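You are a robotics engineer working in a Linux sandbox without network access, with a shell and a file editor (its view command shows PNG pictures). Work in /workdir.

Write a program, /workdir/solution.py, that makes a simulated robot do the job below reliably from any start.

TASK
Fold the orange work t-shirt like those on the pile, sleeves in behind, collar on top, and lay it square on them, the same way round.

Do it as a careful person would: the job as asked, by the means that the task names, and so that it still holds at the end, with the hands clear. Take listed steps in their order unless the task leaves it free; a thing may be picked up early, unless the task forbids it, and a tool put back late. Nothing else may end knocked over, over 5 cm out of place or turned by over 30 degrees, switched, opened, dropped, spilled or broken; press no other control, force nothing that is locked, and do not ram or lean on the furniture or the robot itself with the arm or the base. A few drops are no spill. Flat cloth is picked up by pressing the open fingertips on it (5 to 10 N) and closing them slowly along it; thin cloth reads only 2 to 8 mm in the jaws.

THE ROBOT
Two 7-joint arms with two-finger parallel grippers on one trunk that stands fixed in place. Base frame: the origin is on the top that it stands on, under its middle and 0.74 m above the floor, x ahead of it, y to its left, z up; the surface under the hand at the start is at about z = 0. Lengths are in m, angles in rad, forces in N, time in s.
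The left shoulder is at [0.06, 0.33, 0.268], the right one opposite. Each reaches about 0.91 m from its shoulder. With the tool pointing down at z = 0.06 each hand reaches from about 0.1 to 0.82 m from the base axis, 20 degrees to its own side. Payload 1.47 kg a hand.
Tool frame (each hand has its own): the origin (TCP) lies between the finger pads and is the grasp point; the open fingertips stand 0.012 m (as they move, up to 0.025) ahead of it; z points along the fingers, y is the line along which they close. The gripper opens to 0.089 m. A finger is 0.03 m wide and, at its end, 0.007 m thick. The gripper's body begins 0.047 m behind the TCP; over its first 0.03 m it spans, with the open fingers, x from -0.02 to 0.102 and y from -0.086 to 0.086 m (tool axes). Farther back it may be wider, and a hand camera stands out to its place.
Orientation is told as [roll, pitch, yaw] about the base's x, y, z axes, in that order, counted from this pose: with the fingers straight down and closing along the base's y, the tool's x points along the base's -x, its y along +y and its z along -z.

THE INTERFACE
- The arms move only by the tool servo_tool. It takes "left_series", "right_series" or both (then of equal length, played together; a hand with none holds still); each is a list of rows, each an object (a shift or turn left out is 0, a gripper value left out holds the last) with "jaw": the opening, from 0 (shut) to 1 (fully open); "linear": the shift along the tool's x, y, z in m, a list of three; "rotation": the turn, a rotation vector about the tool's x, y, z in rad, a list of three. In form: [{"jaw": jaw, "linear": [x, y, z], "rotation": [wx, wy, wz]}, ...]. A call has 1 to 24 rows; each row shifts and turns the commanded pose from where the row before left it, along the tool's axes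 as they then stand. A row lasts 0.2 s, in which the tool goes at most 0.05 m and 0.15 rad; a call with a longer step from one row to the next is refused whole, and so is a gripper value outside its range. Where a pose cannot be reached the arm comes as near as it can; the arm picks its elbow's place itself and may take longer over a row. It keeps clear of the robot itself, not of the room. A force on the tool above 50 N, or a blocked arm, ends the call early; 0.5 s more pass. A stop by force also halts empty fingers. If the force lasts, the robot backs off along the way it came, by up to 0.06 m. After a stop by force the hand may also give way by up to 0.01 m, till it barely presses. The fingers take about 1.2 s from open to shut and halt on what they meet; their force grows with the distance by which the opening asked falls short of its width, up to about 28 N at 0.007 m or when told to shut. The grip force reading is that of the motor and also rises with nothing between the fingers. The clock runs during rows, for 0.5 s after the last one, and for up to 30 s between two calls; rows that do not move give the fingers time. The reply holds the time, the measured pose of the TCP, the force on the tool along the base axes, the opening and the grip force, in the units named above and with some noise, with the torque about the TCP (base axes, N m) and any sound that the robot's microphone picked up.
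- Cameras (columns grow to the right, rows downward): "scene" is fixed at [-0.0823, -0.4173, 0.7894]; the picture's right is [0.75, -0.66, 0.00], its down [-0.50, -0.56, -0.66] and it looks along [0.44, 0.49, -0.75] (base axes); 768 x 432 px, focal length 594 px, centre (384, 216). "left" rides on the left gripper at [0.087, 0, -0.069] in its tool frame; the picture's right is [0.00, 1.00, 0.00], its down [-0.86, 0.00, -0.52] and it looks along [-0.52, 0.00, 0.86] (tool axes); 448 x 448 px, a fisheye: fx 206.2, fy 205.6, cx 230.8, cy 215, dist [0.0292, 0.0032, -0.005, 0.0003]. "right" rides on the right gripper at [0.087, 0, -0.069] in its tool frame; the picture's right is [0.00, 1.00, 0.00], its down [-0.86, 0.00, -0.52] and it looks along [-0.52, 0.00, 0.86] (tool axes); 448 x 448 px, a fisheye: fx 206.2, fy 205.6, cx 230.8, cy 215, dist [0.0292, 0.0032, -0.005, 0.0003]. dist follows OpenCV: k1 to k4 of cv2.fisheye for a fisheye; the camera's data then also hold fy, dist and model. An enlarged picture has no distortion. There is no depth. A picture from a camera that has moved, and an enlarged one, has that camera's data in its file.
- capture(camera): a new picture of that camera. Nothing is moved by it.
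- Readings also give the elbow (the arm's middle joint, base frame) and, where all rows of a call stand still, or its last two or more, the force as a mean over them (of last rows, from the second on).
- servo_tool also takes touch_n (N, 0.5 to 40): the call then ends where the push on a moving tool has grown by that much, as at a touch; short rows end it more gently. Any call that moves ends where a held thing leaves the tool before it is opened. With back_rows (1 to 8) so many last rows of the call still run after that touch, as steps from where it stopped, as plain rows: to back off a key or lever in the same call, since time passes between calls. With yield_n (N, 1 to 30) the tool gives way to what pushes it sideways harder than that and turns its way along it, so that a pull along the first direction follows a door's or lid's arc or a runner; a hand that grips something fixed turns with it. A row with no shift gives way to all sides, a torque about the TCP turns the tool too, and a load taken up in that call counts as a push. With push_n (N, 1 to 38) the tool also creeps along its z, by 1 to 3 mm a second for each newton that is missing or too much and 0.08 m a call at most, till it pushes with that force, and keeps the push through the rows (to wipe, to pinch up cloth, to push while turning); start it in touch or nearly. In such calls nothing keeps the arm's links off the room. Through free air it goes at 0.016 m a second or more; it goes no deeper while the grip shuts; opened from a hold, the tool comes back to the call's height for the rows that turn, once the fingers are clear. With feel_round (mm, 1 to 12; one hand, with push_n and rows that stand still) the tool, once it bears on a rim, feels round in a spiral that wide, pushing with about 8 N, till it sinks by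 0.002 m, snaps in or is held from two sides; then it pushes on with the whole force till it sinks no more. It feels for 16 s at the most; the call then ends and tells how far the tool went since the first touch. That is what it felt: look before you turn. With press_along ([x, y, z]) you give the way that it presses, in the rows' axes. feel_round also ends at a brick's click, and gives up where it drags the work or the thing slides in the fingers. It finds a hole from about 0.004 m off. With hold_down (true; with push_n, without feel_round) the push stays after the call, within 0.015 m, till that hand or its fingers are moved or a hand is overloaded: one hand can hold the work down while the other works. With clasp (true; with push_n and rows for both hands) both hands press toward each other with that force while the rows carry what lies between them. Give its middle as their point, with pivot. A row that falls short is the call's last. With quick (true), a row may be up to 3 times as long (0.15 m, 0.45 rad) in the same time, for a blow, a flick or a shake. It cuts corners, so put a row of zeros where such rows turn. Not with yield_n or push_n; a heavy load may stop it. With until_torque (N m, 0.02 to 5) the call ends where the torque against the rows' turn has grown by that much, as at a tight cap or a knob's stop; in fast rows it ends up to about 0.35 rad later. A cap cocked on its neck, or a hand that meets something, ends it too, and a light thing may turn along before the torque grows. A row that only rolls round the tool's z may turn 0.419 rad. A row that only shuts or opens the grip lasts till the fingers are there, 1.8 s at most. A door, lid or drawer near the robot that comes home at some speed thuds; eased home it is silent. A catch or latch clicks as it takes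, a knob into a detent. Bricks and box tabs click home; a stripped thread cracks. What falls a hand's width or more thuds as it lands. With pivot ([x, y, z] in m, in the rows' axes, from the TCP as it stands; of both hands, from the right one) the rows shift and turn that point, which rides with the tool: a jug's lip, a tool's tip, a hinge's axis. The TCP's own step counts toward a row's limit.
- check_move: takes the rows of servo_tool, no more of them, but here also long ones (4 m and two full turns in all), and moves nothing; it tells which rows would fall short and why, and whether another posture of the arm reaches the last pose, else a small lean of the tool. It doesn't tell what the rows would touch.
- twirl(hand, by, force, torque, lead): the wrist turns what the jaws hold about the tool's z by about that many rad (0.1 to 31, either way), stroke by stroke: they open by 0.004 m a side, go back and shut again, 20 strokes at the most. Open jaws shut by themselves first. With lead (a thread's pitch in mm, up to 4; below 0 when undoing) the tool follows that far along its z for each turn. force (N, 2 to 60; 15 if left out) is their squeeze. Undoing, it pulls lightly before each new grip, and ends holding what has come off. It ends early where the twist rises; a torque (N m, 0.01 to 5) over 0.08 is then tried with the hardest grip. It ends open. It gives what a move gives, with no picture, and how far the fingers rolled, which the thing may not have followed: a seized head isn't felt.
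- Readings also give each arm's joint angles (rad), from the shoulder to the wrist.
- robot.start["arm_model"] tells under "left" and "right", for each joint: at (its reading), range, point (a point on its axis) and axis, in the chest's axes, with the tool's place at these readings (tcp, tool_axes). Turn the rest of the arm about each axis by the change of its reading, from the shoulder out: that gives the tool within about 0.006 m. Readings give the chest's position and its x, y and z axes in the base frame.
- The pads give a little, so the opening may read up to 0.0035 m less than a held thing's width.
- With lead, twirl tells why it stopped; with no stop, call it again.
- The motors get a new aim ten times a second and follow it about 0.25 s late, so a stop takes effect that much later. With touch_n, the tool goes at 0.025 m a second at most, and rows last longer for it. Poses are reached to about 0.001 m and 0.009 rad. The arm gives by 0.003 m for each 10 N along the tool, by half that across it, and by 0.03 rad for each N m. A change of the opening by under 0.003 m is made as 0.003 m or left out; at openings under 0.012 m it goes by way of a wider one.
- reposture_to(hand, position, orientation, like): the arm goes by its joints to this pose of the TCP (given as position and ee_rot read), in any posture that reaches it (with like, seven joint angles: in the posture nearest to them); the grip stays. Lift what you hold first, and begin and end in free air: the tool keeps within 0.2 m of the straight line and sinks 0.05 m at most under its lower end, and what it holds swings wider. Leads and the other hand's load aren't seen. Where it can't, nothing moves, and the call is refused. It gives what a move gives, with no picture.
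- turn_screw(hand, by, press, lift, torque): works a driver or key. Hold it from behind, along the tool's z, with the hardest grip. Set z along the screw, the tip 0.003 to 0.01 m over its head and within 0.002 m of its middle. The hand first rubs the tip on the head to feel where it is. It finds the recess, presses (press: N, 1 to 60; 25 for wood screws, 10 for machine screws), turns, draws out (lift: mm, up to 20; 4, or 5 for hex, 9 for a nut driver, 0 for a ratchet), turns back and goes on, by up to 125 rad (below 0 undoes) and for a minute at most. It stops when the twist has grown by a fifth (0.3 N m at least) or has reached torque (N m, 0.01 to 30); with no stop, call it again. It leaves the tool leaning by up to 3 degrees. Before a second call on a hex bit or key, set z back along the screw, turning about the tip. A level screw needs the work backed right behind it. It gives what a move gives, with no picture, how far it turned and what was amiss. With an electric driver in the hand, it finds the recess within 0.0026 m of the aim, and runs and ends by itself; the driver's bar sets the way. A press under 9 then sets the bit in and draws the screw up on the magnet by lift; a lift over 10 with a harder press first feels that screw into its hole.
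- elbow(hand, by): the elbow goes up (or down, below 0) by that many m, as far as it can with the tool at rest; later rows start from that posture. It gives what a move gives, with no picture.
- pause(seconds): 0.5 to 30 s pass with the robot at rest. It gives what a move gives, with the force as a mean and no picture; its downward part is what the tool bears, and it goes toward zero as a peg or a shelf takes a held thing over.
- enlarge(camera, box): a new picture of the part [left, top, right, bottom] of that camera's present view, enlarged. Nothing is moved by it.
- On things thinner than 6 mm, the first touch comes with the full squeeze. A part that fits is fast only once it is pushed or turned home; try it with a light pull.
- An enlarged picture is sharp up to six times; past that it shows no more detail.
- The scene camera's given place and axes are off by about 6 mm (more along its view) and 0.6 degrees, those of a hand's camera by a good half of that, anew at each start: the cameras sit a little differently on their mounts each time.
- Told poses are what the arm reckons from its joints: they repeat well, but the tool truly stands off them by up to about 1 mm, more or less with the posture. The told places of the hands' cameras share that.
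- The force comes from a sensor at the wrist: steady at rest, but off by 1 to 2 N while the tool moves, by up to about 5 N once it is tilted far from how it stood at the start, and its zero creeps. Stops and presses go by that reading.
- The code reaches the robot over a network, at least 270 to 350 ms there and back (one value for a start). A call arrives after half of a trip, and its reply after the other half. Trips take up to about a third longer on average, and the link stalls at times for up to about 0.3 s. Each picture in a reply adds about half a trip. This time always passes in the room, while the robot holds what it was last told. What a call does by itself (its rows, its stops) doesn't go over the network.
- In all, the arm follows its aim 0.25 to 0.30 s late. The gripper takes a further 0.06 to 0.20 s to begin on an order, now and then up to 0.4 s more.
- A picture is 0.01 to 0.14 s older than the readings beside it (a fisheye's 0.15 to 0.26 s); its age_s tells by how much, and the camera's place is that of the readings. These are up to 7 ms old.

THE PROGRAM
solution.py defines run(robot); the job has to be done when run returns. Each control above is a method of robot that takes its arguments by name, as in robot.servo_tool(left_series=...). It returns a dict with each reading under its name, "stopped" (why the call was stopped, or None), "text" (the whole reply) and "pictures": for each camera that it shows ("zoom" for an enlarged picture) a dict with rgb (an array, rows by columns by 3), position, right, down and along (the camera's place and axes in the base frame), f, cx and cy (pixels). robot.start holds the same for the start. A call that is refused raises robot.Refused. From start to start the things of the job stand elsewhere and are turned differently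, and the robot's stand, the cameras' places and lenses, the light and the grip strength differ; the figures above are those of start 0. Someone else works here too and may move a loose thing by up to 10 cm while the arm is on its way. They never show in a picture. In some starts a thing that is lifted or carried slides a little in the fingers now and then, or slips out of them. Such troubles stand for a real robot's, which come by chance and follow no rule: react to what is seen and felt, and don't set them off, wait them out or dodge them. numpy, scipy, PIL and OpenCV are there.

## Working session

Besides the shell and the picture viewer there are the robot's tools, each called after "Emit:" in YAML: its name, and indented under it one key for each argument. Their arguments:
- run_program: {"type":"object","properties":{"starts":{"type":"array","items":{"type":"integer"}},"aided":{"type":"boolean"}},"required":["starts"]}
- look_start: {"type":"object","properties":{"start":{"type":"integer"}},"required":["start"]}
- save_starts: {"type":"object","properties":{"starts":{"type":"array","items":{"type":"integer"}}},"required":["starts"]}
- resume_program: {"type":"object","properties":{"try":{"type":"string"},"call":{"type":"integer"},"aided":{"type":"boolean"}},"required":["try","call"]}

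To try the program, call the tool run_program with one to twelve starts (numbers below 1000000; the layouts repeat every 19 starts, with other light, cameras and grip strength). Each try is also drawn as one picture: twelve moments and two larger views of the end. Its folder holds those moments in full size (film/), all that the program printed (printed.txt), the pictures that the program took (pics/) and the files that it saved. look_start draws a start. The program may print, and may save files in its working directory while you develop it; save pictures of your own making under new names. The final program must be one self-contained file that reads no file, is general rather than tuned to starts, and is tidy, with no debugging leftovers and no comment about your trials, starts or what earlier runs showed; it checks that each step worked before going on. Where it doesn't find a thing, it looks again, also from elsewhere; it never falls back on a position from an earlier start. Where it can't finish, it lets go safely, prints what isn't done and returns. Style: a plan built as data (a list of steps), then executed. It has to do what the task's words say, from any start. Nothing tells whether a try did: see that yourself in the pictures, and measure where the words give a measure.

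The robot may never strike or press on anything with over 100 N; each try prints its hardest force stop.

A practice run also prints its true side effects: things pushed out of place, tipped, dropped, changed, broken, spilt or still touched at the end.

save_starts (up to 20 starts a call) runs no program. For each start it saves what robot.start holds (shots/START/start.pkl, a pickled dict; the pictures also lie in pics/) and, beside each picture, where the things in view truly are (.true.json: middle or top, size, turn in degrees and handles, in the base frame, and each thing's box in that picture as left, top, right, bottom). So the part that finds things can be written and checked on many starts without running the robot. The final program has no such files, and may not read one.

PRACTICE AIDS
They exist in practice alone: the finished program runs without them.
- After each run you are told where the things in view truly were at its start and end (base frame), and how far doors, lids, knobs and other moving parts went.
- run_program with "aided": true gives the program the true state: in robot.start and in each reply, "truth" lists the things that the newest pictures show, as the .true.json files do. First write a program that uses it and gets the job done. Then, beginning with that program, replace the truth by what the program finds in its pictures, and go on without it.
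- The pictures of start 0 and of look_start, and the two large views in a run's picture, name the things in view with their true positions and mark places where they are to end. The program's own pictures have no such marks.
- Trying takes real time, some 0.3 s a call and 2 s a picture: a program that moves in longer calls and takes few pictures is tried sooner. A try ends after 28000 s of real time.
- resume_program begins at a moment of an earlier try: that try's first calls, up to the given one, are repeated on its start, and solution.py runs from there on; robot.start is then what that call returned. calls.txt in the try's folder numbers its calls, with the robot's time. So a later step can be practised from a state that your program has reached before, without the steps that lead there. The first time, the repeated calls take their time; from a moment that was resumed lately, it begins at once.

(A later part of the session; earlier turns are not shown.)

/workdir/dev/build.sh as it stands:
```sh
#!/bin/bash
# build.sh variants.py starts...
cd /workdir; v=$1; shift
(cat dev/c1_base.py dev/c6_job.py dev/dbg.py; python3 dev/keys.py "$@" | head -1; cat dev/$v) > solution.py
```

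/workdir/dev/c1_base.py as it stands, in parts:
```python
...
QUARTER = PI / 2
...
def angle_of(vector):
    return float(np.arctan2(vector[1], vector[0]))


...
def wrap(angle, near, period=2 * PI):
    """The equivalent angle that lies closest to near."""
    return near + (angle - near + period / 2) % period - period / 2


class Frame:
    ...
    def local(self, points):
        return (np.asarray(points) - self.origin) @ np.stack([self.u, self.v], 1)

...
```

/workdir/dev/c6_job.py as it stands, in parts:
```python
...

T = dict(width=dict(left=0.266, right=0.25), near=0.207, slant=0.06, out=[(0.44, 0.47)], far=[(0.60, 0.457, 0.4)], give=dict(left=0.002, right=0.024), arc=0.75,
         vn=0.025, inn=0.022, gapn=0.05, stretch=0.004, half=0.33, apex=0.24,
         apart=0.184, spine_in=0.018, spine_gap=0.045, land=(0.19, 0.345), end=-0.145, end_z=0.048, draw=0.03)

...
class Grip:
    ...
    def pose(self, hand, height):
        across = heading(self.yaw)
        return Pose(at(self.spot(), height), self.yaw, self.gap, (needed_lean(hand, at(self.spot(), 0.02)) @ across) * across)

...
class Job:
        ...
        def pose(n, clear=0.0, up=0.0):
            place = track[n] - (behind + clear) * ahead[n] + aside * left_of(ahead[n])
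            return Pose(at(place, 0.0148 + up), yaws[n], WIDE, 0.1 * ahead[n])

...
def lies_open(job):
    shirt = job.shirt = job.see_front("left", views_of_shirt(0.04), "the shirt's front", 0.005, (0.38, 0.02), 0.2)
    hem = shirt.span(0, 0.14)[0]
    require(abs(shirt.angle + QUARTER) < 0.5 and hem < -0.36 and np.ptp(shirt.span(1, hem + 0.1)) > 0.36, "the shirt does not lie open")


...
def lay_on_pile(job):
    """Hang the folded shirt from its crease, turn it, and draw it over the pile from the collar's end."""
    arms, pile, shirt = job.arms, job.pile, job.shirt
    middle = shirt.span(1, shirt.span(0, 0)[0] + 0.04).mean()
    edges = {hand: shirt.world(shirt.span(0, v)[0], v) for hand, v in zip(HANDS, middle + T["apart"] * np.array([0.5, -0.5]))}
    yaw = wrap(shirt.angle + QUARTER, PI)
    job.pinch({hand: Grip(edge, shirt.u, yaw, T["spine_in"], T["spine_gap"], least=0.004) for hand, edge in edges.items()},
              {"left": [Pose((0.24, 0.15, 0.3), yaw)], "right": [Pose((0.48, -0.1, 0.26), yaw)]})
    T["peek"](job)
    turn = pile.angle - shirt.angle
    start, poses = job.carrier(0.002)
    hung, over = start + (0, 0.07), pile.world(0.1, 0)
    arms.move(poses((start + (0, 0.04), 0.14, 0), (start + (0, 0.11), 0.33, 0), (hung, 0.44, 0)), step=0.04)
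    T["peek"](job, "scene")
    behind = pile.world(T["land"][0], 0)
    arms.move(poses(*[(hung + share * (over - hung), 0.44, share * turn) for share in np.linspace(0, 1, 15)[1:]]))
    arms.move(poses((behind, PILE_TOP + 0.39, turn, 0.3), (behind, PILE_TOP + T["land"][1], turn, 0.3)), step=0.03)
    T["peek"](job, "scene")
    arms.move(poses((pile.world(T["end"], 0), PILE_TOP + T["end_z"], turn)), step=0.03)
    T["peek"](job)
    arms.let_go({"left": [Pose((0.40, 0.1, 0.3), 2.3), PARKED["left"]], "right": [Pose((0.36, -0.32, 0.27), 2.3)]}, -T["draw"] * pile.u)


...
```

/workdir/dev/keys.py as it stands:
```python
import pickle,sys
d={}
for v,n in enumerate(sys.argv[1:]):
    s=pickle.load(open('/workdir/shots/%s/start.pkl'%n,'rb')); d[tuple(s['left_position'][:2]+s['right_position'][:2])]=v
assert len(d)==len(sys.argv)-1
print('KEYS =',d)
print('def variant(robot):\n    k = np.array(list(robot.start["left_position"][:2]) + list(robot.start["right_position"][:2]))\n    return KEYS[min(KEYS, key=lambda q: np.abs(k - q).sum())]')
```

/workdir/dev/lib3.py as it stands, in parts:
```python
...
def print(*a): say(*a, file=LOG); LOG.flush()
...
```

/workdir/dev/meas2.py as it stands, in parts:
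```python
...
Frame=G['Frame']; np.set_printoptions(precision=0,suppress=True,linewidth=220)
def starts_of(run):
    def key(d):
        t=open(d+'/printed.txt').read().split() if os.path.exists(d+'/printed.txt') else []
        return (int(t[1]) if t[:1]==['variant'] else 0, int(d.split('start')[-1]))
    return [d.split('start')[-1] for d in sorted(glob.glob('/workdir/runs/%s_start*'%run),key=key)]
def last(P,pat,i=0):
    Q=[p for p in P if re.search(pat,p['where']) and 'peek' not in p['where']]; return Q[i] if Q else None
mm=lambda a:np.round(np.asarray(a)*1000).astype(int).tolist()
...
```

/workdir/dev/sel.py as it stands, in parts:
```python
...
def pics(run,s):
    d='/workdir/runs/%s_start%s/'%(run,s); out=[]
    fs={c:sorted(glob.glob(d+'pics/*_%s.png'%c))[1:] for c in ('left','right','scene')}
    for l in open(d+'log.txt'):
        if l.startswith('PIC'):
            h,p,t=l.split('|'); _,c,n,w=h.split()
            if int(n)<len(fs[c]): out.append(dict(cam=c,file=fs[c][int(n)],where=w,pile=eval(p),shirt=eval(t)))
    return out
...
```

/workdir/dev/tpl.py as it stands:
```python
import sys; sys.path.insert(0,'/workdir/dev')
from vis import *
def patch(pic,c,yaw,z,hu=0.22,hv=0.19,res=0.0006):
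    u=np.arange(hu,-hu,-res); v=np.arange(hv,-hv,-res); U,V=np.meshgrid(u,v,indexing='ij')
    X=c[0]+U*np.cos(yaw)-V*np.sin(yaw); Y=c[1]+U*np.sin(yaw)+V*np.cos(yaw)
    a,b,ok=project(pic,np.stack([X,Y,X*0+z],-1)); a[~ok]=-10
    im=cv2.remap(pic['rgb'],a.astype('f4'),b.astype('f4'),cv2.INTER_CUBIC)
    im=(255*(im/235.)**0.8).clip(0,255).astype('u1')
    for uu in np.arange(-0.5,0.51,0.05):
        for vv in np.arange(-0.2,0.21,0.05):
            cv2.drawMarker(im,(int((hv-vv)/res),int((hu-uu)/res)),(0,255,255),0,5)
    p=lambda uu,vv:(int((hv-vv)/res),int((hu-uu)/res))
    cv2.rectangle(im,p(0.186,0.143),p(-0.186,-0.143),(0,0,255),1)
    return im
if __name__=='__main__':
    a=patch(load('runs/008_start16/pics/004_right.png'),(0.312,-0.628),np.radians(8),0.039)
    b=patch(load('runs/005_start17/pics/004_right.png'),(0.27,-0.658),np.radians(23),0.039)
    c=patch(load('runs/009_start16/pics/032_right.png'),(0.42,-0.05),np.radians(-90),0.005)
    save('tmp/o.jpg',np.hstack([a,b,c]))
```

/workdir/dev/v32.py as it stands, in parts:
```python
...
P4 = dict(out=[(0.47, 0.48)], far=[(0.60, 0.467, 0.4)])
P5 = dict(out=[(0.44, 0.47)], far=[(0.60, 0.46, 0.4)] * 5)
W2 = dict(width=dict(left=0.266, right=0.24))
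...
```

View /workdir/tmp/o.jpg

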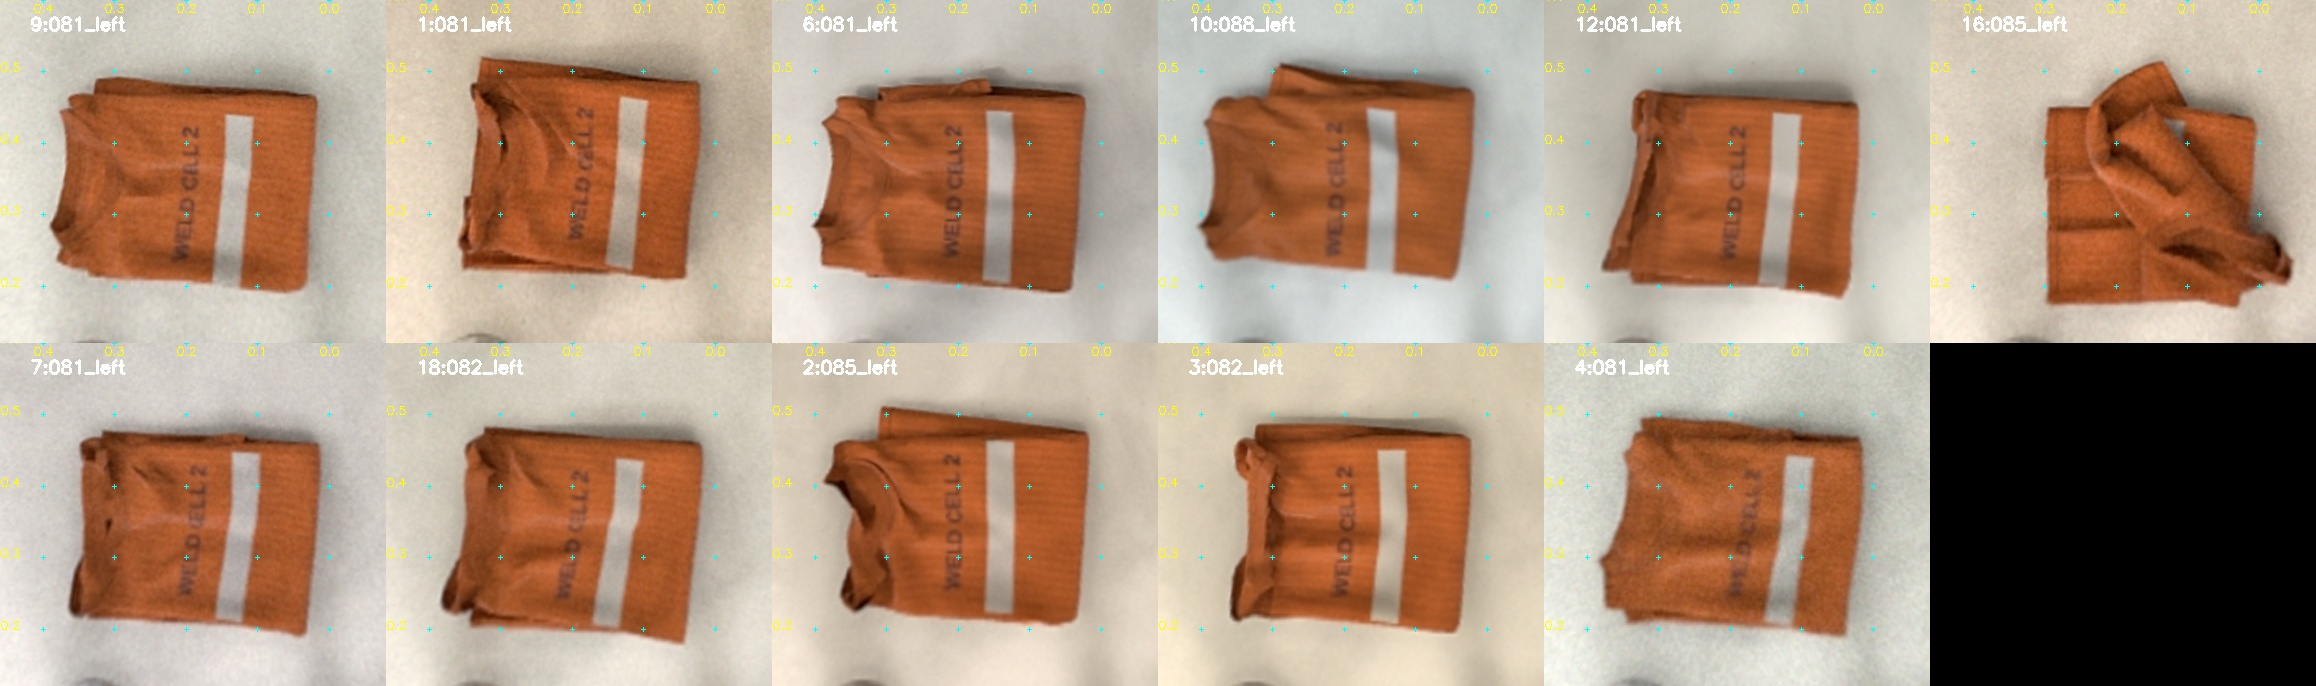

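```bash
cd /workdir; cat > dev/ext.py <<'E'
import sys; sys.path.insert(0,'/workdir/dev')
from meas2 import *
run=sys.argv[1]
for s in starts_of(run):
    P=pics(run,s)
    for pat,i in (('lies_on_pile',0),('pile_is_home',-1)):
        p=last(P,pat,i)
        if not p or not p['shirt'] or not p['pile']: continue
        c,a=max(p['pile'],key=lambda t:t[0][2]); f=Frame(c[:2],np.radians(a)); t=p['shirt'][0][3]
        print(s.rjust(3),pat[:7],'centre',mm(f.local(np.array(t['centre'][:2]))),'corners',[mm(list(f.local(np.array(q[:2])))+[q[2]]) for q in t['corners']],'top',t['top_z'],t['lies_open'])
E
python3 dev/ext.py 032; python3 dev/sel.py raw 032 5 right,left 'side_views' 0,1 9 1 6 10 12 7 18 2 3 4
```

```text
  9 lies_on centre [-11, -5] corners [[-173, -131, 55], [157, -130, 60], [156, 142, 46], [-166, 129, 63]] top 0.076 0.28
  9 pile_is centre [-11, -9] corners [[-173, -135, 54], [157, -134, 58], [155, 138, 47], [-167, 125, 61]] top 0.076 0.28
  1 lies_on centre [-19, -12] corners [[-176, -134, 43], [136, -148, 45], [146, 129, 54], [-175, 129, 63]] top 0.075 0.28
  1 pile_is centre [-20, -16] corners [[136, -153, 46], [145, 125, 53], [-175, 126, 62], [-178, -138, 42]] top 0.075 0.28
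  6 lies_on centre [-13, -3] corners [[-181, -128, 57], [150, -143, 43], [159, 127, 67], [-173, 133, 68]] top 0.085 0.29
  6 pile_is centre [-13, -3] corners [[-182, -127, 56], [147, -146, 43], [158, 126, 65], [-173, 133, 68]] top 0.083 0.29
 10 lies_on centre [-11, -12] corners [[-187, -125, 49], [147, -161, 41], [162, 146, 39], [-165, 123, 67]] top 0.076 0.3
 10 pile_is centre [-14, -18] corners [[140, -167, 34], [160, 139, 40], [-166, 120, 67], [-192, -127, 48]] top 0.075 0.29
 12 lies_on centre [-14, -2] corners [[-178, -130, 52], [144, -147, 44], [140, 156, 38], [-176, 130, 51]] top 0.077 0.28
 12 pile_is centre [-14, -5] corners [[144, -147, 43], [140, 155, 39], [-176, 126, 50], [-177, -133, 50]] top 0.076 0.28
  7 lies_on centre [-6, -4] corners [[-167, -132, 50], [157, -145, 62], [144, 162, 41], [-172, 125, 55]] top 0.074 0.29
  7 pile_is centre [-8, -5] corners [[-169, -132, 50], [155, -147, 61], [143, 161, 42], [-171, 125, 54]] top 0.074 0.29
 18 lies_on centre [-19, 4] corners [[-169, -136, 51], [154, -119, 60], [129, 171, 36], [-187, 129, 64]] top 0.075 0.29
 18 pile_is centre [-19, 3] corners [[-170, -137, 51], [152, -121, 58], [128, 170, 35], [-187, 129, 64]] top 0.075 0.29
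  2 lies_on centre [-13, -4] corners [[-190, -122, 53], [155, -141, 46], [149, 154, 44], [-174, 127, 59]] top 0.077 0.29
  2 pile_is centre [-16, -6] corners [[153, -142, 47], [146, 153, 44], [-176, 125, 59], [-191, -124, 53]] top 0.077 0.29
  3 lies_on centre [-14, -10] corners [[-180, -127, 64], [154, -144, 50], [155, 138, 50], [-171, 130, 47]] top 0.077 0.28
  3 pile_is centre [-17, -10] corners [[149, -147, 50], [152, 136, 49], [-173, 130, 46], [-184, -125, 64]] top 0.077 0.28
  4 lies_on centre [-13, 1] corners [[-164, -132, 49], [162, -128, 41], [136, 160, 47], [-181, 137, 56]] top 0.074 0.28
  4 pile_is centre [-13, -1] corners [[-163, -134, 48], [162, -128, 41], [133, 161, 47], [-181, 134, 55]] top 0.074 0.28Traceback (most recent call last):
  File "/workdir/dev/sel.py", line 34, in <module>
    sheet(ims,int(cols))
    ~~~~~^^^^^^^^^^^^^^^
  File "/workdir/dev/sel.py", line 13, in sheet
    H=max(i.shape[0] for i in ims); W=max(i.shape[1] for i in ims)
ValueError: max() iterable argument is empty
```

```bash
cd /workdir; grep -l "left the tool" runs/*/calls.txt runs/*/log.txt runs/*/printed.txt 2>/dev/null | head -20; grep -h -B1 -A3 "left the tool" runs/*/log.txt | cut -c1-210 | head -70; grep -h "lost the shirt" runs/*/printed.txt | head; ls runs | sed 's/.*start//' | sort -n | uniq -c | tr '\n' ' '
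```

```text
runs/011_start4/log.txt
runs/013_start14/log.txt
runs/013_start8/log.txt
runs/015_start0/log.txt
runs/017_start10/log.txt
runs/019_start8/log.txt
runs/024_start10/log.txt
runs/015_start0/printed.txt
runs/017_start10/printed.txt
runs/019_start8/printed.txt
runs/024_start10/printed.txt
runs/027_start18/printed.txt
push 0.13 [([0.242, -0.692, 0.009], -85.0, 0), ([0.201, -0.708, 0.029], -82.0, 0)] F [7.2, 1.5, 12.4] [0.4002, -0.6725, 0.0326]
STOPPED stopped in row 3 (right hand): the held thing left the tool; the commanded pose is now the measured one
end [([0.238, -0.691, 0.009], -85.0, 0), ([0.19, -0.708, 0.029], -82.0, 0)] F [-0.2, 0.1, -0.4] [0.392, -0.6715, 0.1071]
--
    r [0.467, -0.6173, 0.0375] err 0.008 F [-7.3, -1.1, 11.8] w 0.0669 4.4 q [0.07, 0.51, -0.7, 2.11, 0.52, 0.69, 2.07]
STOPPED stopped in row 3 (right hand): the held thing left the tool; the commanded pose is now the measured one
    PTRUTH [([0.305, -0.605, 0.009], 4.0, 0), ([0.259, -0.614, 0.029], 5.0, 0)]
    TRUTH {'name': 'orange work t-shirt', 'centre': [0.24, -0.633, 0.046], 'corners': [[0.095, -0.789, 0.039], [0.436, -0.768, 0.014], [0.431, -0.466, 0.046], [0.044, -0.524, 0.041]], 'top_z': 0.083, 'own_corne
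--
    r [0.4615, -0.7091, 0.0375] err 0.008 F [-6.5, 2.5, 11.7] w 0.0667 4.4 q [0.18, 1.01, -1.16, 1.81, 1.05, 1.1, 1.99]
STOPPED stopped in row 3 (right hand): the held thing left the tool; the commanded pose is now the measured one
    PTRUTH [([0.279, -0.688, 0.009], -14.0, 0), ([0.256, -0.683, 0.029], -13.0, 0)]
    TRUTH {'name': 'orange work t-shirt', 'centre': [0.18, -0.664, 0.056], 'corners': [[0.341, -0.853, 0.048], [0.413, -0.603, 0.055], [0.046, -0.541, 0.034], [0.042, -0.767, 0.042]], 'top_z': 0.118, 'own_corne
--
    r [0.3532, -0.4253, 0.0247] F [-2.0, -5.9, 8.5] M [0.05, 0.07, 0.03] w 0.0915 1.5 q [1.43, 0.53, -1.56, 2.75, 1.01, 0.64, -2.32]
== shove:457/return_pile:591 t=182.1 real 1824 STOPPED stopped in row 3 (right hand): the held thing left the tool; the commanded pose is now the measured one
    r [0.3539, -0.4214, 0.1023] F [0.0, 0.0, 0.6] M [0.02, -0.01, -0.01] w 0.0887 0.0 q [1.74, 0.74, -1.99, 2.73, 0.85, 0.97, -2.24]
--
    r [0.2651, 0.1345, 0.0297] F [-0.8, -0.3, 9.4] M [0.05, 0.01, 0.03] w 0.0413 2.2 q [1.59, 0.48, -0.44, 2.09, 0.34, 0.63, 0.85]
== pinch:422/_p:703 t=147.3 real 1311 STOPPED stopped in row 8 (left hand): the held thing left the tool; the commanded pose is now the measured one
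    l [0.5352, 0.1587, 0.0477] F [-0.2, 0.1, 0.1] M [-0.03, -0.03, 0.01] w 0.0244 1.1 q [0.3, 0.42, 0.08, 2.05, -0.21, 0.74, 0.61]
    r [0.2651, 0.1317, 0.055] F [0.3, 0.4, -0.3] M [0.0, -0.01, -0.03] w 0.004 27.3 q [1.61, 0.42, -0.47, 2.09, 0.29, 0.7, 0.89]
PINCH {'left': ([0.536, 0.131], 'fix 0.000', [0.188, -0.142]), 'right': ([0.266, 0.132], 'fix -0.002', [-0.081, -0.125])}
--
    r [0.2803, -0.321, 0.0548] F [1.1, 0.0, 0.1] M [0.0, 0.03, -0.01] w 0.0016 5.5 q [0.35, -0.52, -0.43, 3.05, -0.34, 0.66, 0.25]
== fold_in_half:571/<module>:74 t=101.3 real 2437 STOPPED stopped in row 3 (right hand): the held thing left the tool; the commanded pose is now the measured one
    l [0.5486, -0.2639, 0.0944] F [-0.1, 0.4, 0.4] M [-0.05, 0.02, -0.01] w 0.0032 6.7 q [0.69, 1.02, 0.35, 1.03, -0.39, 0.8, 1.06]
    r [0.2793, -0.2654, 0.0925] F [0.3, -0.1, 0.2] M [0.01, 0.04, 0.0] w 0.0 0.1 q [0.51, -0.67, -0.29, 3.02, -0.24, 0.81, 0.44]
--
    r [0.209, -0.2191, 0.0286] F [-2.7, 2.5, 11.7] M [0.23, -0.04, 0.09] w 0.0413 2.3 q [0.83, -0.48, -0.4, 3.14, -0.17, 0.59, 0.68]
== press_and_shut:458/pinch:436 t=124.8 real 1559 STOPPED stopped in row 8 (right hand): the held thing left the tool; the commanded pose is now the measured one
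    l [0.4127, -0.2316, 0.0522] F [-0.3, 0.2, -0.3] M [0.03, -0.02, 0.01] w 0.002 4.7 q [0.67, 0.94, 0.53, 1.26, -0.48, 1.06, 1.21]
    r [0.2067, -0.2211, 0.0554] F [0.1, 0.2, 0.0] M [-0.02, 0.01, 0.01] w 0.0 0.1 q [0.82, -0.66, -0.38, 3.12, -0.22, 0.78, 0.73]
PINCH {'left': ([0.412, -0.232], 'fix 0.000', [0.313, 0.238]), 'right': ([0.207, -0.22], 'fix 0.000', [0.311, 0.032])}
     12 0       6 1       7 2      14 3      12 4      11 5       8 6      14 7       9 8       8 9      16 10      12 11       9 12      10 13      13 14       4 15      13 16      12 17      13 18 
```

```bash
cd /workdir; python3 - <<'E'
s=open('dev/c6_job.py').read()
def rep(a,b):
    global s
    assert s.count(a)==1,(s.count(a),a); s=s.replace(a,b)
rep('hem + 0.1)) > 0.36','hem + 0.1)) > 0.27')
rep('''    turn = pile.angle - shirt.angle
''','''    skew = wrap(angle_of(arms.pose["left"].point - arms.pose["right"].point) - QUARTER - shirt.angle, 0)
    turn = pile.angle - shirt.angle - 0.4 * skew
''')
rep('far=[(0.60, 0.457, 0.4)]','far=[(0.60, 0.46, 0.4)] * 5')
rep('half=0.33,','half=0.339,')
rep('end=-0.145, end_z=0.048','end=-0.147, end_z=0.05')
open('dev/c6_job.py','w').write(s)
E
cat > dev/v33.py <<'E'
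A = dict(width=dict(left=0.27, right=0.266), near=0.205)
B = dict(width=dict(left=0.274, right=0.258))
C = dict(width=dict(left=0.268, right=0.25))
G1 = dict(inn=0.027, gapn=0.05)
G2 = dict(inn=0.025, gapn=0.056)
H = dict(far=[(0.60, 0.467, 0.4)] * 5)
VARIANTS = [
 dict(**A, **G1), dict(**B, **G2), dict(**C, **G1),
 dict(**A, **G2, **H), dict(**B, **G1, **H), dict(**C, **G2),
 dict(**A, **G1, **H, apart=0.18), dict(**B, **G2, apart=0.18), dict(**C, **G1, apart=0.18),
 dict(**A, **G2), dict(**B, **G1), dict(**B, **G2, **H),
]
E
dev/build.sh v33.py 5 11 13 14 17 15 16 0 8 6 9 1; cd tmp/m; python3 ../../dev/mock7.py 026 9 6 2>&1 | cut -c1-250 | head -5; python3 -c "print([n+19*k for k,n in enumerate([5,11,13,14,17,15,16,0,8,6,9,1],20)])"
```

```text
variant 6 {'width': {'left': 0.27, 'right': 0.266}, 'near': 0.205, 'inn': 0.027, 'gapn': 0.05, 'far': [(0.6, 0.467, 0.4), (0.6, 0.467, 0.4), (0.6, 0.467, 0.4), (0.6, 0.467, 0.4), (0.6, 0.467, 0.4)], 'apart': 0.18}
calls 79 time 232.14999999999995
  REACH (59, 'lay_on_pile', 'left') 1 ([0.27, 0.12, 0.44], (0.0), (0.39), (0.6), ((0.074), 'Lcam', 'Rcam'))
  REACH (59, 'lay_on_pile', 'right') 1 ([0.45, 0.12, 0.44], (0.0), (0.561), (0.9), ((0.074), 'Lcam', 'Rcam'))
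PINCH {'right': ([0.393, -0.168], 'fix 0.000', None)}
[385, 410, 431, 451, 473, 490, 510, 513, 540, 557, 579, 590]
```

```bash
cd /workdir; sed -i 's/, apart=0.18)/)/g' dev/v33.py; dev/build.sh v33.py 5 11 13 14 17 15 16 0 8 6 9 1; tail -9 solution.py; python3 -c "import ast;ast.parse(open('solution.py').read())"
```

```text
G1 = dict(inn=0.027, gapn=0.05)
G2 = dict(inn=0.025, gapn=0.056)
H = dict(far=[(0.60, 0.467, 0.4)] * 5)
VARIANTS = [
 dict(**A, **G1), dict(**B, **G2), dict(**C, **G1),
 dict(**A, **G2, **H), dict(**B, **G1, **H), dict(**C, **G2),
 dict(**A, **G1, **H), dict(**B, **G2), dict(**C, **G1),
 dict(**A, **G2), dict(**B, **G1), dict(**B, **G2, **H),
]
```

Emit:
run_program:
  starts: [385,410,431,451,473,490,510,513,540,557,579,590]
  aided: true

```text
start 385: the program ran to its end; ended at 282 s after 117 calls; force stops 0; side effects: none; picture: runs/033_start385/film.png
truly, at the start (base frame, m): orange work t-shirt middle [0.246, -0.171, 0.017], its own corners (two of the hem, then the upper outer ends) [[0.383, 0.087, 0.002], [0.02, -0.194, 0.002], [0.466, -0.334, 0.002], [0.245, -0.091, 0.07]], the middle of its top edge [0.293, -0.212, 0.04], 35% lying open; folded orange t-shirt middle [0.307, -0.7, 0.029], turned -91.0 degrees; folded orange t-shirt middle [0.312, -0.698, 0.009], turned -94.0 degrees
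truly, at the end (base frame, m): orange work t-shirt middle [0.306, -0.705, 0.05], its own corners (two of the hem, then the upper outer ends) [[0.422, -0.666, 0.047], [0.422, -0.789, 0.044], [0.393, -0.804, 0.05], [0.406, -0.729, 0.047]], the middle of its top edge [0.502, -0.708, 0.035], 32% lying open; folded orange t-shirt middle [0.311, -0.7, 0.029], turned -91.0 degrees; folded orange t-shirt middle [0.316, -0.703, 0.009], turned -92.0 degrees
variant 1 {'width': {'left': 0.274, 'right': 0.258}, 'inn': 0.025, 'gapn': 0.056}

start 410: the program ran to its end; ended at 322 s after 126 calls; force stops 0; side effects: none; picture: runs/033_start410/film.png
truly, at the start (base frame, m): orange work t-shirt middle [0.217, -0.156, 0.017], its own corners (two of the hem, then the upper outer ends) [[0.43, 0.044, 0.002], [-0.003, -0.107, 0.002], [0.374, -0.381, 0.002], [0.242, -0.08, 0.07]], the middle of its top edge [0.249, -0.21, 0.04], 35% lying open; folded orange t-shirt middle [0.184, -0.664, 0.029], turned -97.0 degrees; folded orange t-shirt middle [0.189, -0.664, 0.009], turned -100.0 degrees
truly, at the end (base frame, m): orange work t-shirt middle [0.165, -0.67, 0.051], its own corners (two of the hem, then the upper outer ends) [[0.294, -0.666, 0.047], [0.276, -0.744, 0.052], [0.206, -0.808, 0.044], [0.249, -0.718, 0.052]], the middle of its top edge [0.351, -0.698, 0.041], 30% lying open; folded orange t-shirt middle [0.185, -0.658, 0.029], turned -98.0 degrees; folded orange t-shirt middle [0.193, -0.667, 0.009], turned -99.0 degrees
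variant 0 {'width': {'left': 0.27, 'right': 0.266}, 'near': 0.205, 'inn': 0.027, 'gapn': 0.05}

start 431: the program ran to its end; ended at 289 s after 117 calls; force stops 0; side effects: none; picture: runs/033_start431/film.png
truly, at the start (base frame, m): orange work t-shirt middle [0.231, -0.15, 0.017], its own corners (two of the hem, then the upper outer ends) [[0.35, 0.117, 0.002], [0.008, -0.188, 0.002], [0.462, -0.297, 0.002], [0.225, -0.07, 0.07]], the middle of its top edge [0.281, -0.187, 0.04], 35% lying open; folded orange t-shirt middle [0.298, -0.676, 0.029], turned -108.0 degrees; folded orange t-shirt middle [0.301, -0.664, 0.009], turned -111.0 degrees
truly, at the end (base frame, m): orange work t-shirt middle [0.286, -0.666, 0.051], its own corners (two of the hem, then the upper outer ends) [[0.419, -0.676, 0.055], [0.387, -0.744, 0.062], [0.345, -0.772, 0.048], [0.393, -0.702, 0.046]], the middle of its top edge [0.458, -0.723, 0.041], 30% lying open; folded orange t-shirt middle [0.302, -0.673, 0.029], turned -108.0 degrees; folded orange t-shirt middle [0.303, -0.668, 0.009], turned -109.0 degrees
variant 3 {'width': {'left': 0.27, 'right': 0.266}, 'near': 0.205, 'inn': 0.025, 'gapn': 0.056, 'far': [(0.6, 0.467, 0.4), (0.6, 0.467, 0.4), (0.6, 0.467, 0.4), (0.6, 0.467, 0.4), (0.6, 0.467, 0.4)]}

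start 451: the program ran to its end; ended at 307 s after 124 calls; force stops 0; side effects: none; picture: runs/033_start451/film.png
truly, at the start (base frame, m): orange work t-shirt middle [0.212, -0.154, 0.017], its own corners (two of the hem, then the upper outer ends) [[0.372, 0.089, 0.002], [-0.014, -0.157, 0.002], [0.416, -0.337, 0.002], [0.218, -0.075, 0.07]], the middle of its top edge [0.255, -0.2, 0.04], 35% lying open; folded orange t-shirt middle [0.246, -0.62, 0.029], turned -85.0 degrees; folded orange t-shirt middle [0.249, -0.611, 0.009], turned -88.0 degrees
truly, at the end (base frame, m): orange work t-shirt middle [0.236, -0.624, 0.051], its own corners (two of the hem, then the upper outer ends) [[0.341, -0.571, 0.059], [0.363, -0.681, 0.052], [0.329, -0.732, 0.057], [0.335, -0.582, 0.056]], the middle of its top edge [0.423, -0.608, 0.041], 31% lying open; folded orange t-shirt middle [0.247, -0.622, 0.029], turned -85.0 degrees; folded orange t-shirt middle [0.256, -0.617, 0.009], turned -86.0 degrees
variant 5 {'width': {'left': 0.268, 'right': 0.25}, 'inn': 0.025, 'gapn': 0.056}

start 473: the program ran to its end; ended at 297 s after 122 calls; force stops 0; side effects: none; picture: runs/033_start473/film.png
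truly, at the start (base frame, m): orange work t-shirt middle [0.234, -0.155, 0.017], its own corners (two of the hem, then the upper outer ends) [[0.426, 0.065, 0.002], [0.009, -0.126, 0.002], [0.411, -0.364, 0.002], [0.251, -0.077, 0.07]], the middle of its top edge [0.27, -0.205, 0.04], 35% lying open; folded orange t-shirt middle [0.27, -0.658, 0.029], turned -67.0 degrees; folded orange t-shirt middle [0.269, -0.66, 0.009], turned -70.0 degrees
truly, at the end (base frame, m): orange work t-shirt middle [0.263, -0.66, 0.051], its own corners (two of the hem, then the upper outer ends) [[0.375, -0.602, 0.049], [0.384, -0.706, 0.052], [0.379, -0.709, 0.056], [0.378, -0.612, 0.051]], the middle of its top edge [0.446, -0.602, 0.041], 32% lying open; folded orange t-shirt middle [0.27, -0.646, 0.029], turned -73.0 degrees; folded orange t-shirt middle [0.279, -0.647, 0.009], turned -76.0 degrees
variant 1 {'width': {'left': 0.274, 'right': 0.258}, 'inn': 0.025, 'gapn': 0.056}

start 490: the program ran to its end; ended at 306 s after 125 calls; force stops 0; side effects: none; picture: runs/033_start490/film.png
truly, at the start (base frame, m): orange work t-shirt middle [0.256, -0.183, 0.017], its own corners (two of the hem, then the upper outer ends) [[0.422, 0.057, 0.002], [0.029, -0.18, 0.002], [0.455, -0.371, 0.002], [0.264, -0.104, 0.07]], the middle of its top edge [0.298, -0.229, 0.04], 35% lying open; folded orange t-shirt middle [0.264, -0.651, 0.029], turned -86.0 degrees; folded orange t-shirt middle [0.268, -0.644, 0.009], turned -89.0 degrees
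truly, at the end (base frame, m): orange work t-shirt middle [0.247, -0.656, 0.052], its own corners (two of the hem, then the upper outer ends) [[0.354, -0.614, 0.046], [0.358, -0.701, 0.051], [0.313, -0.766, 0.06], [0.315, -0.58, 0.048]], the middle of its top edge [0.436, -0.659, 0.041], 31% lying open; folded orange t-shirt middle [0.264, -0.651, 0.029], turned -86.0 degrees; folded orange t-shirt middle [0.273, -0.648, 0.009], turned -87.0 degrees
variant 3 {'width': {'left': 0.27, 'right': 0.266}, 'near': 0.205, 'inn': 0.025, 'gapn': 0.056, 'far': [(0.6, 0.467, 0.4), (0.6, 0.467, 0.4), (0.6, 0.467, 0.4), (0.6, 0.467, 0.4), (0.6, 0.467, 0.4)]}

start 510: the program ran to its end; ended at 281 s after 116 calls; force stops 0; side effects: none; picture: runs/033_start510/film.png
truly, at the start (base frame, m): orange work t-shirt middle [0.246, -0.125, 0.017], its own corners (two of the hem, then the upper outer ends) [[0.438, 0.095, 0.002], [0.021, -0.096, 0.002], [0.423, -0.334, 0.002], [0.263, -0.047, 0.07]], the middle of its top edge [0.282, -0.175, 0.04], 35% lying open; folded orange t-shirt middle [0.312, -0.628, 0.029], turned -82.0 degrees; folded orange t-shirt middle [0.314, -0.616, 0.009], turned -85.0 degrees
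truly, at the end (base frame, m): orange work t-shirt middle [0.304, -0.628, 0.052], its own corners (two of the hem, then the upper outer ends) [[0.411, -0.56, 0.048], [0.428, -0.664, 0.059], [0.382, -0.722, 0.051], [0.389, -0.628, 0.044]], the middle of its top edge [0.488, -0.607, 0.041], 31% lying open; folded orange t-shirt middle [0.321, -0.624, 0.029], turned -82.0 degrees; folded orange t-shirt middle [0.324, -0.617, 0.009], turned -84.0 degrees
variant 4 {'width': {'left': 0.274, 'right': 0.258}, 'inn': 0.027, 'gapn': 0.05, 'far': [(0.6, 0.467, 0.4), (0.6, 0.467, 0.4), (0.6, 0.467, 0.4), (0.6, 0.467, 0.4), (0.6, 0.467, 0.4)]}

start 513: the program ran to its end; ended at 309 s after 124 calls; force stops 0; side effects: none; picture: runs/033_start513/film.png
truly, at the start (base frame, m): orange work t-shirt middle [0.244, -0.136, 0.017], its own corners (two of the hem, then the upper outer ends) [[0.412, 0.103, 0.002], [0.017, -0.131, 0.002], [0.442, -0.325, 0.002], [0.253, -0.057, 0.07]], the middle of its top edge [0.286, -0.182, 0.04], 35% lying open; folded orange t-shirt middle [0.266, -0.59, 0.029], turned -106.0 degrees; folded orange t-shirt middle [0.269, -0.58, 0.009], turned -109.0 degrees
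truly, at the end (base frame, m): orange work t-shirt middle [0.249, -0.592, 0.052], its own corners (two of the hem, then the upper outer ends) [[0.38, -0.588, 0.05], [0.334, -0.652, 0.054], [0.282, -0.713, 0.052], [0.372, -0.609, 0.054]], the middle of its top edge [0.43, -0.658, 0.041], 30% lying open; folded orange t-shirt middle [0.266, -0.587, 0.029], turned -106.0 degrees; folded orange t-shirt middle [0.273, -0.586, 0.009], turned -107.0 degrees
variant 8 {'width': {'left': 0.268, 'right': 0.25}, 'inn': 0.027, 'gapn': 0.05}

start 540: the program ran to its end; ended at 250 s after 125 calls; force stops 0; side effects: none; picture: runs/033_start540/film.png
truly, at the start (base frame, m): orange work t-shirt middle [0.237, -0.145, 0.017], its own corners (two of the hem, then the upper outer ends) [[0.363, 0.118, 0.002], [0.013, -0.178, 0.002], [0.464, -0.298, 0.002], [0.233, -0.065, 0.07]], the middle of its top edge [0.286, -0.184, 0.04], 35% lying open; folded orange t-shirt middle [0.247, -0.686, 0.029], turned -105.0 degrees; folded orange t-shirt middle [0.25, -0.678, 0.009], turned -108.0 degrees
truly, at the end (base frame, m): orange work t-shirt middle [0.348, 0.173, 0.016], its own corners (two of the hem, then the upper outer ends) [[0.32, 0.301, 0.02], [0.388, 0.296, 0.014], [0.491, 0.201, 0.019], [0.393, 0.265, 0.02]], the middle of its top edge [0.354, 0.154, 0.028], 23% lying open; folded orange t-shirt middle [0.247, -0.686, 0.029], turned -105.0 degrees; folded orange t-shirt middle [0.25, -0.678, 0.009], turned -108.0 degrees
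variant 3 {'width': {'left': 0.27, 'right': 0.266}, 'near': 0.205, 'inn': 0.025, 'gapn': 0.056, 'far': [(0.6, 0.467, 0.4), (0.6, 0.467, 0.4), (0.6, 0.467, 0.4), (0.6, 0.467, 0.4), (0.6, 0.467, 0.4)]}
Trouble in the step 'fold it in half': the folded shirt was not found
Trouble in the step 'spread the shirt out': the sleeve was not found
Trouble in the step 'spread the shirt out': the sleeve was not found
Trouble in the step 'spread the shirt out': the sleeve was not found
Not done: spread the shirt out; turn it over and fold one side in; fold the other side in; fold it in half; slide the pile over; lay the shirt on the pile; slide the pile back

start 557: the program ran to its end; ended at 306 s after 124 calls; force stops 0; side effects: none; picture: runs/033_start557/film.png
truly, at the start (base frame, m): orange work t-shirt middle [0.247, -0.149, 0.017], its own corners (two of the hem, then the upper outer ends) [[0.32, 0.134, 0.002], [0.033, -0.224, 0.002], [0.499, -0.256, 0.002], [0.228, -0.071, 0.07]], the middle of its top edge [0.302, -0.177, 0.04], 35% lying open; folded orange t-shirt middle [0.212, -0.672, 0.029], turned -74.0 degrees; folded orange t-shirt middle [0.212, -0.666, 0.009], turned -77.0 degrees
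truly, at the end (base frame, m): orange work t-shirt middle [0.2, -0.687, 0.051], its own corners (two of the hem, then the upper outer ends) [[0.314, -0.623, 0.047], [0.344, -0.71, 0.056], [0.319, -0.758, 0.051], [0.303, -0.688, 0.061]], the middle of its top edge [0.371, -0.624, 0.041], 31% lying open; folded orange t-shirt middle [0.21, -0.675, 0.029], turned -73.0 degrees; folded orange t-shirt middle [0.217, -0.678, 0.009], turned -74.0 degrees
variant 10 {'width': {'left': 0.274, 'right': 0.258}, 'inn': 0.027, 'gapn': 0.05}

start 579: the program ran to its end; ended at 306 s after 123 calls; force stops 0; side effects: none; picture: runs/033_start579/film.png
truly, at the start (base frame, m): orange work t-shirt middle [0.23, -0.151, 0.017], its own corners (two of the hem, then the upper outer ends) [[0.351, 0.115, 0.002], [0.007, -0.188, 0.002], [0.46, -0.3, 0.002], [0.224, -0.071, 0.07]], the middle of its top edge [0.28, -0.189, 0.04], 35% lying open; folded orange t-shirt middle [0.264, -0.691, 0.029], turned -84.0 degrees; folded orange t-shirt middle [0.267, -0.681, 0.009], turned -86.0 degrees
truly, at the end (base frame, m): orange work t-shirt middle [0.257, -0.698, 0.051], its own corners (two of the hem, then the upper outer ends) [[0.365, -0.66, 0.058], [0.41, -0.784, 0.048], [0.351, -0.802, 0.048], [0.366, -0.619, 0.056]], the middle of its top edge [0.444, -0.68, 0.041], 31% lying open; folded orange t-shirt middle [0.263, -0.689, 0.029], turned -84.0 degrees; folded orange t-shirt middle [0.272, -0.683, 0.009], turned -85.0 degrees
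variant 4 {'width': {'left': 0.274, 'right': 0.258}, 'inn': 0.027, 'gapn': 0.05, 'far': [(0.6, 0.467, 0.4), (0.6, 0.467, 0.4), (0.6, 0.467, 0.4), (0.6, 0.467, 0.4), (0.6, 0.467, 0.4)]}

start 590: the program ran to its end; ended at 306 s after 126 calls; force stops 0; side effects: none; picture: runs/033_start590/film.png
truly, at the start (base frame, m): orange work t-shirt middle [0.242, -0.158, 0.017], its own corners (two of the hem, then the upper outer ends) [[0.425, 0.069, 0.002], [0.016, -0.139, 0.002], [0.428, -0.36, 0.002], [0.256, -0.08, 0.07]], the middle of its top edge [0.281, -0.207, 0.04], 35% lying open; folded orange t-shirt middle [0.258, -0.683, 0.029], turned -94.0 degrees; folded orange t-shirt middle [0.263, -0.685, 0.009], turned -97.0 degrees
truly, at the end (base frame, m): orange work t-shirt middle [0.25, -0.692, 0.051], its own corners (two of the hem, then the upper outer ends) [[0.387, -0.651, 0.041], [0.377, -0.774, 0.048], [0.33, -0.796, 0.057], [0.324, -0.732, 0.044]], the middle of its top edge [0.433, -0.697, 0.041], 30% lying open; folded orange t-shirt middle [0.259, -0.679, 0.029], turned -94.0 degrees; folded orange t-shirt middle [0.269, -0.685, 0.009], turned -95.0 degrees
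variant 1 {'width': {'left': 0.274, 'right': 0.258}, 'inn': 0.025, 'gapn': 0.056}
```

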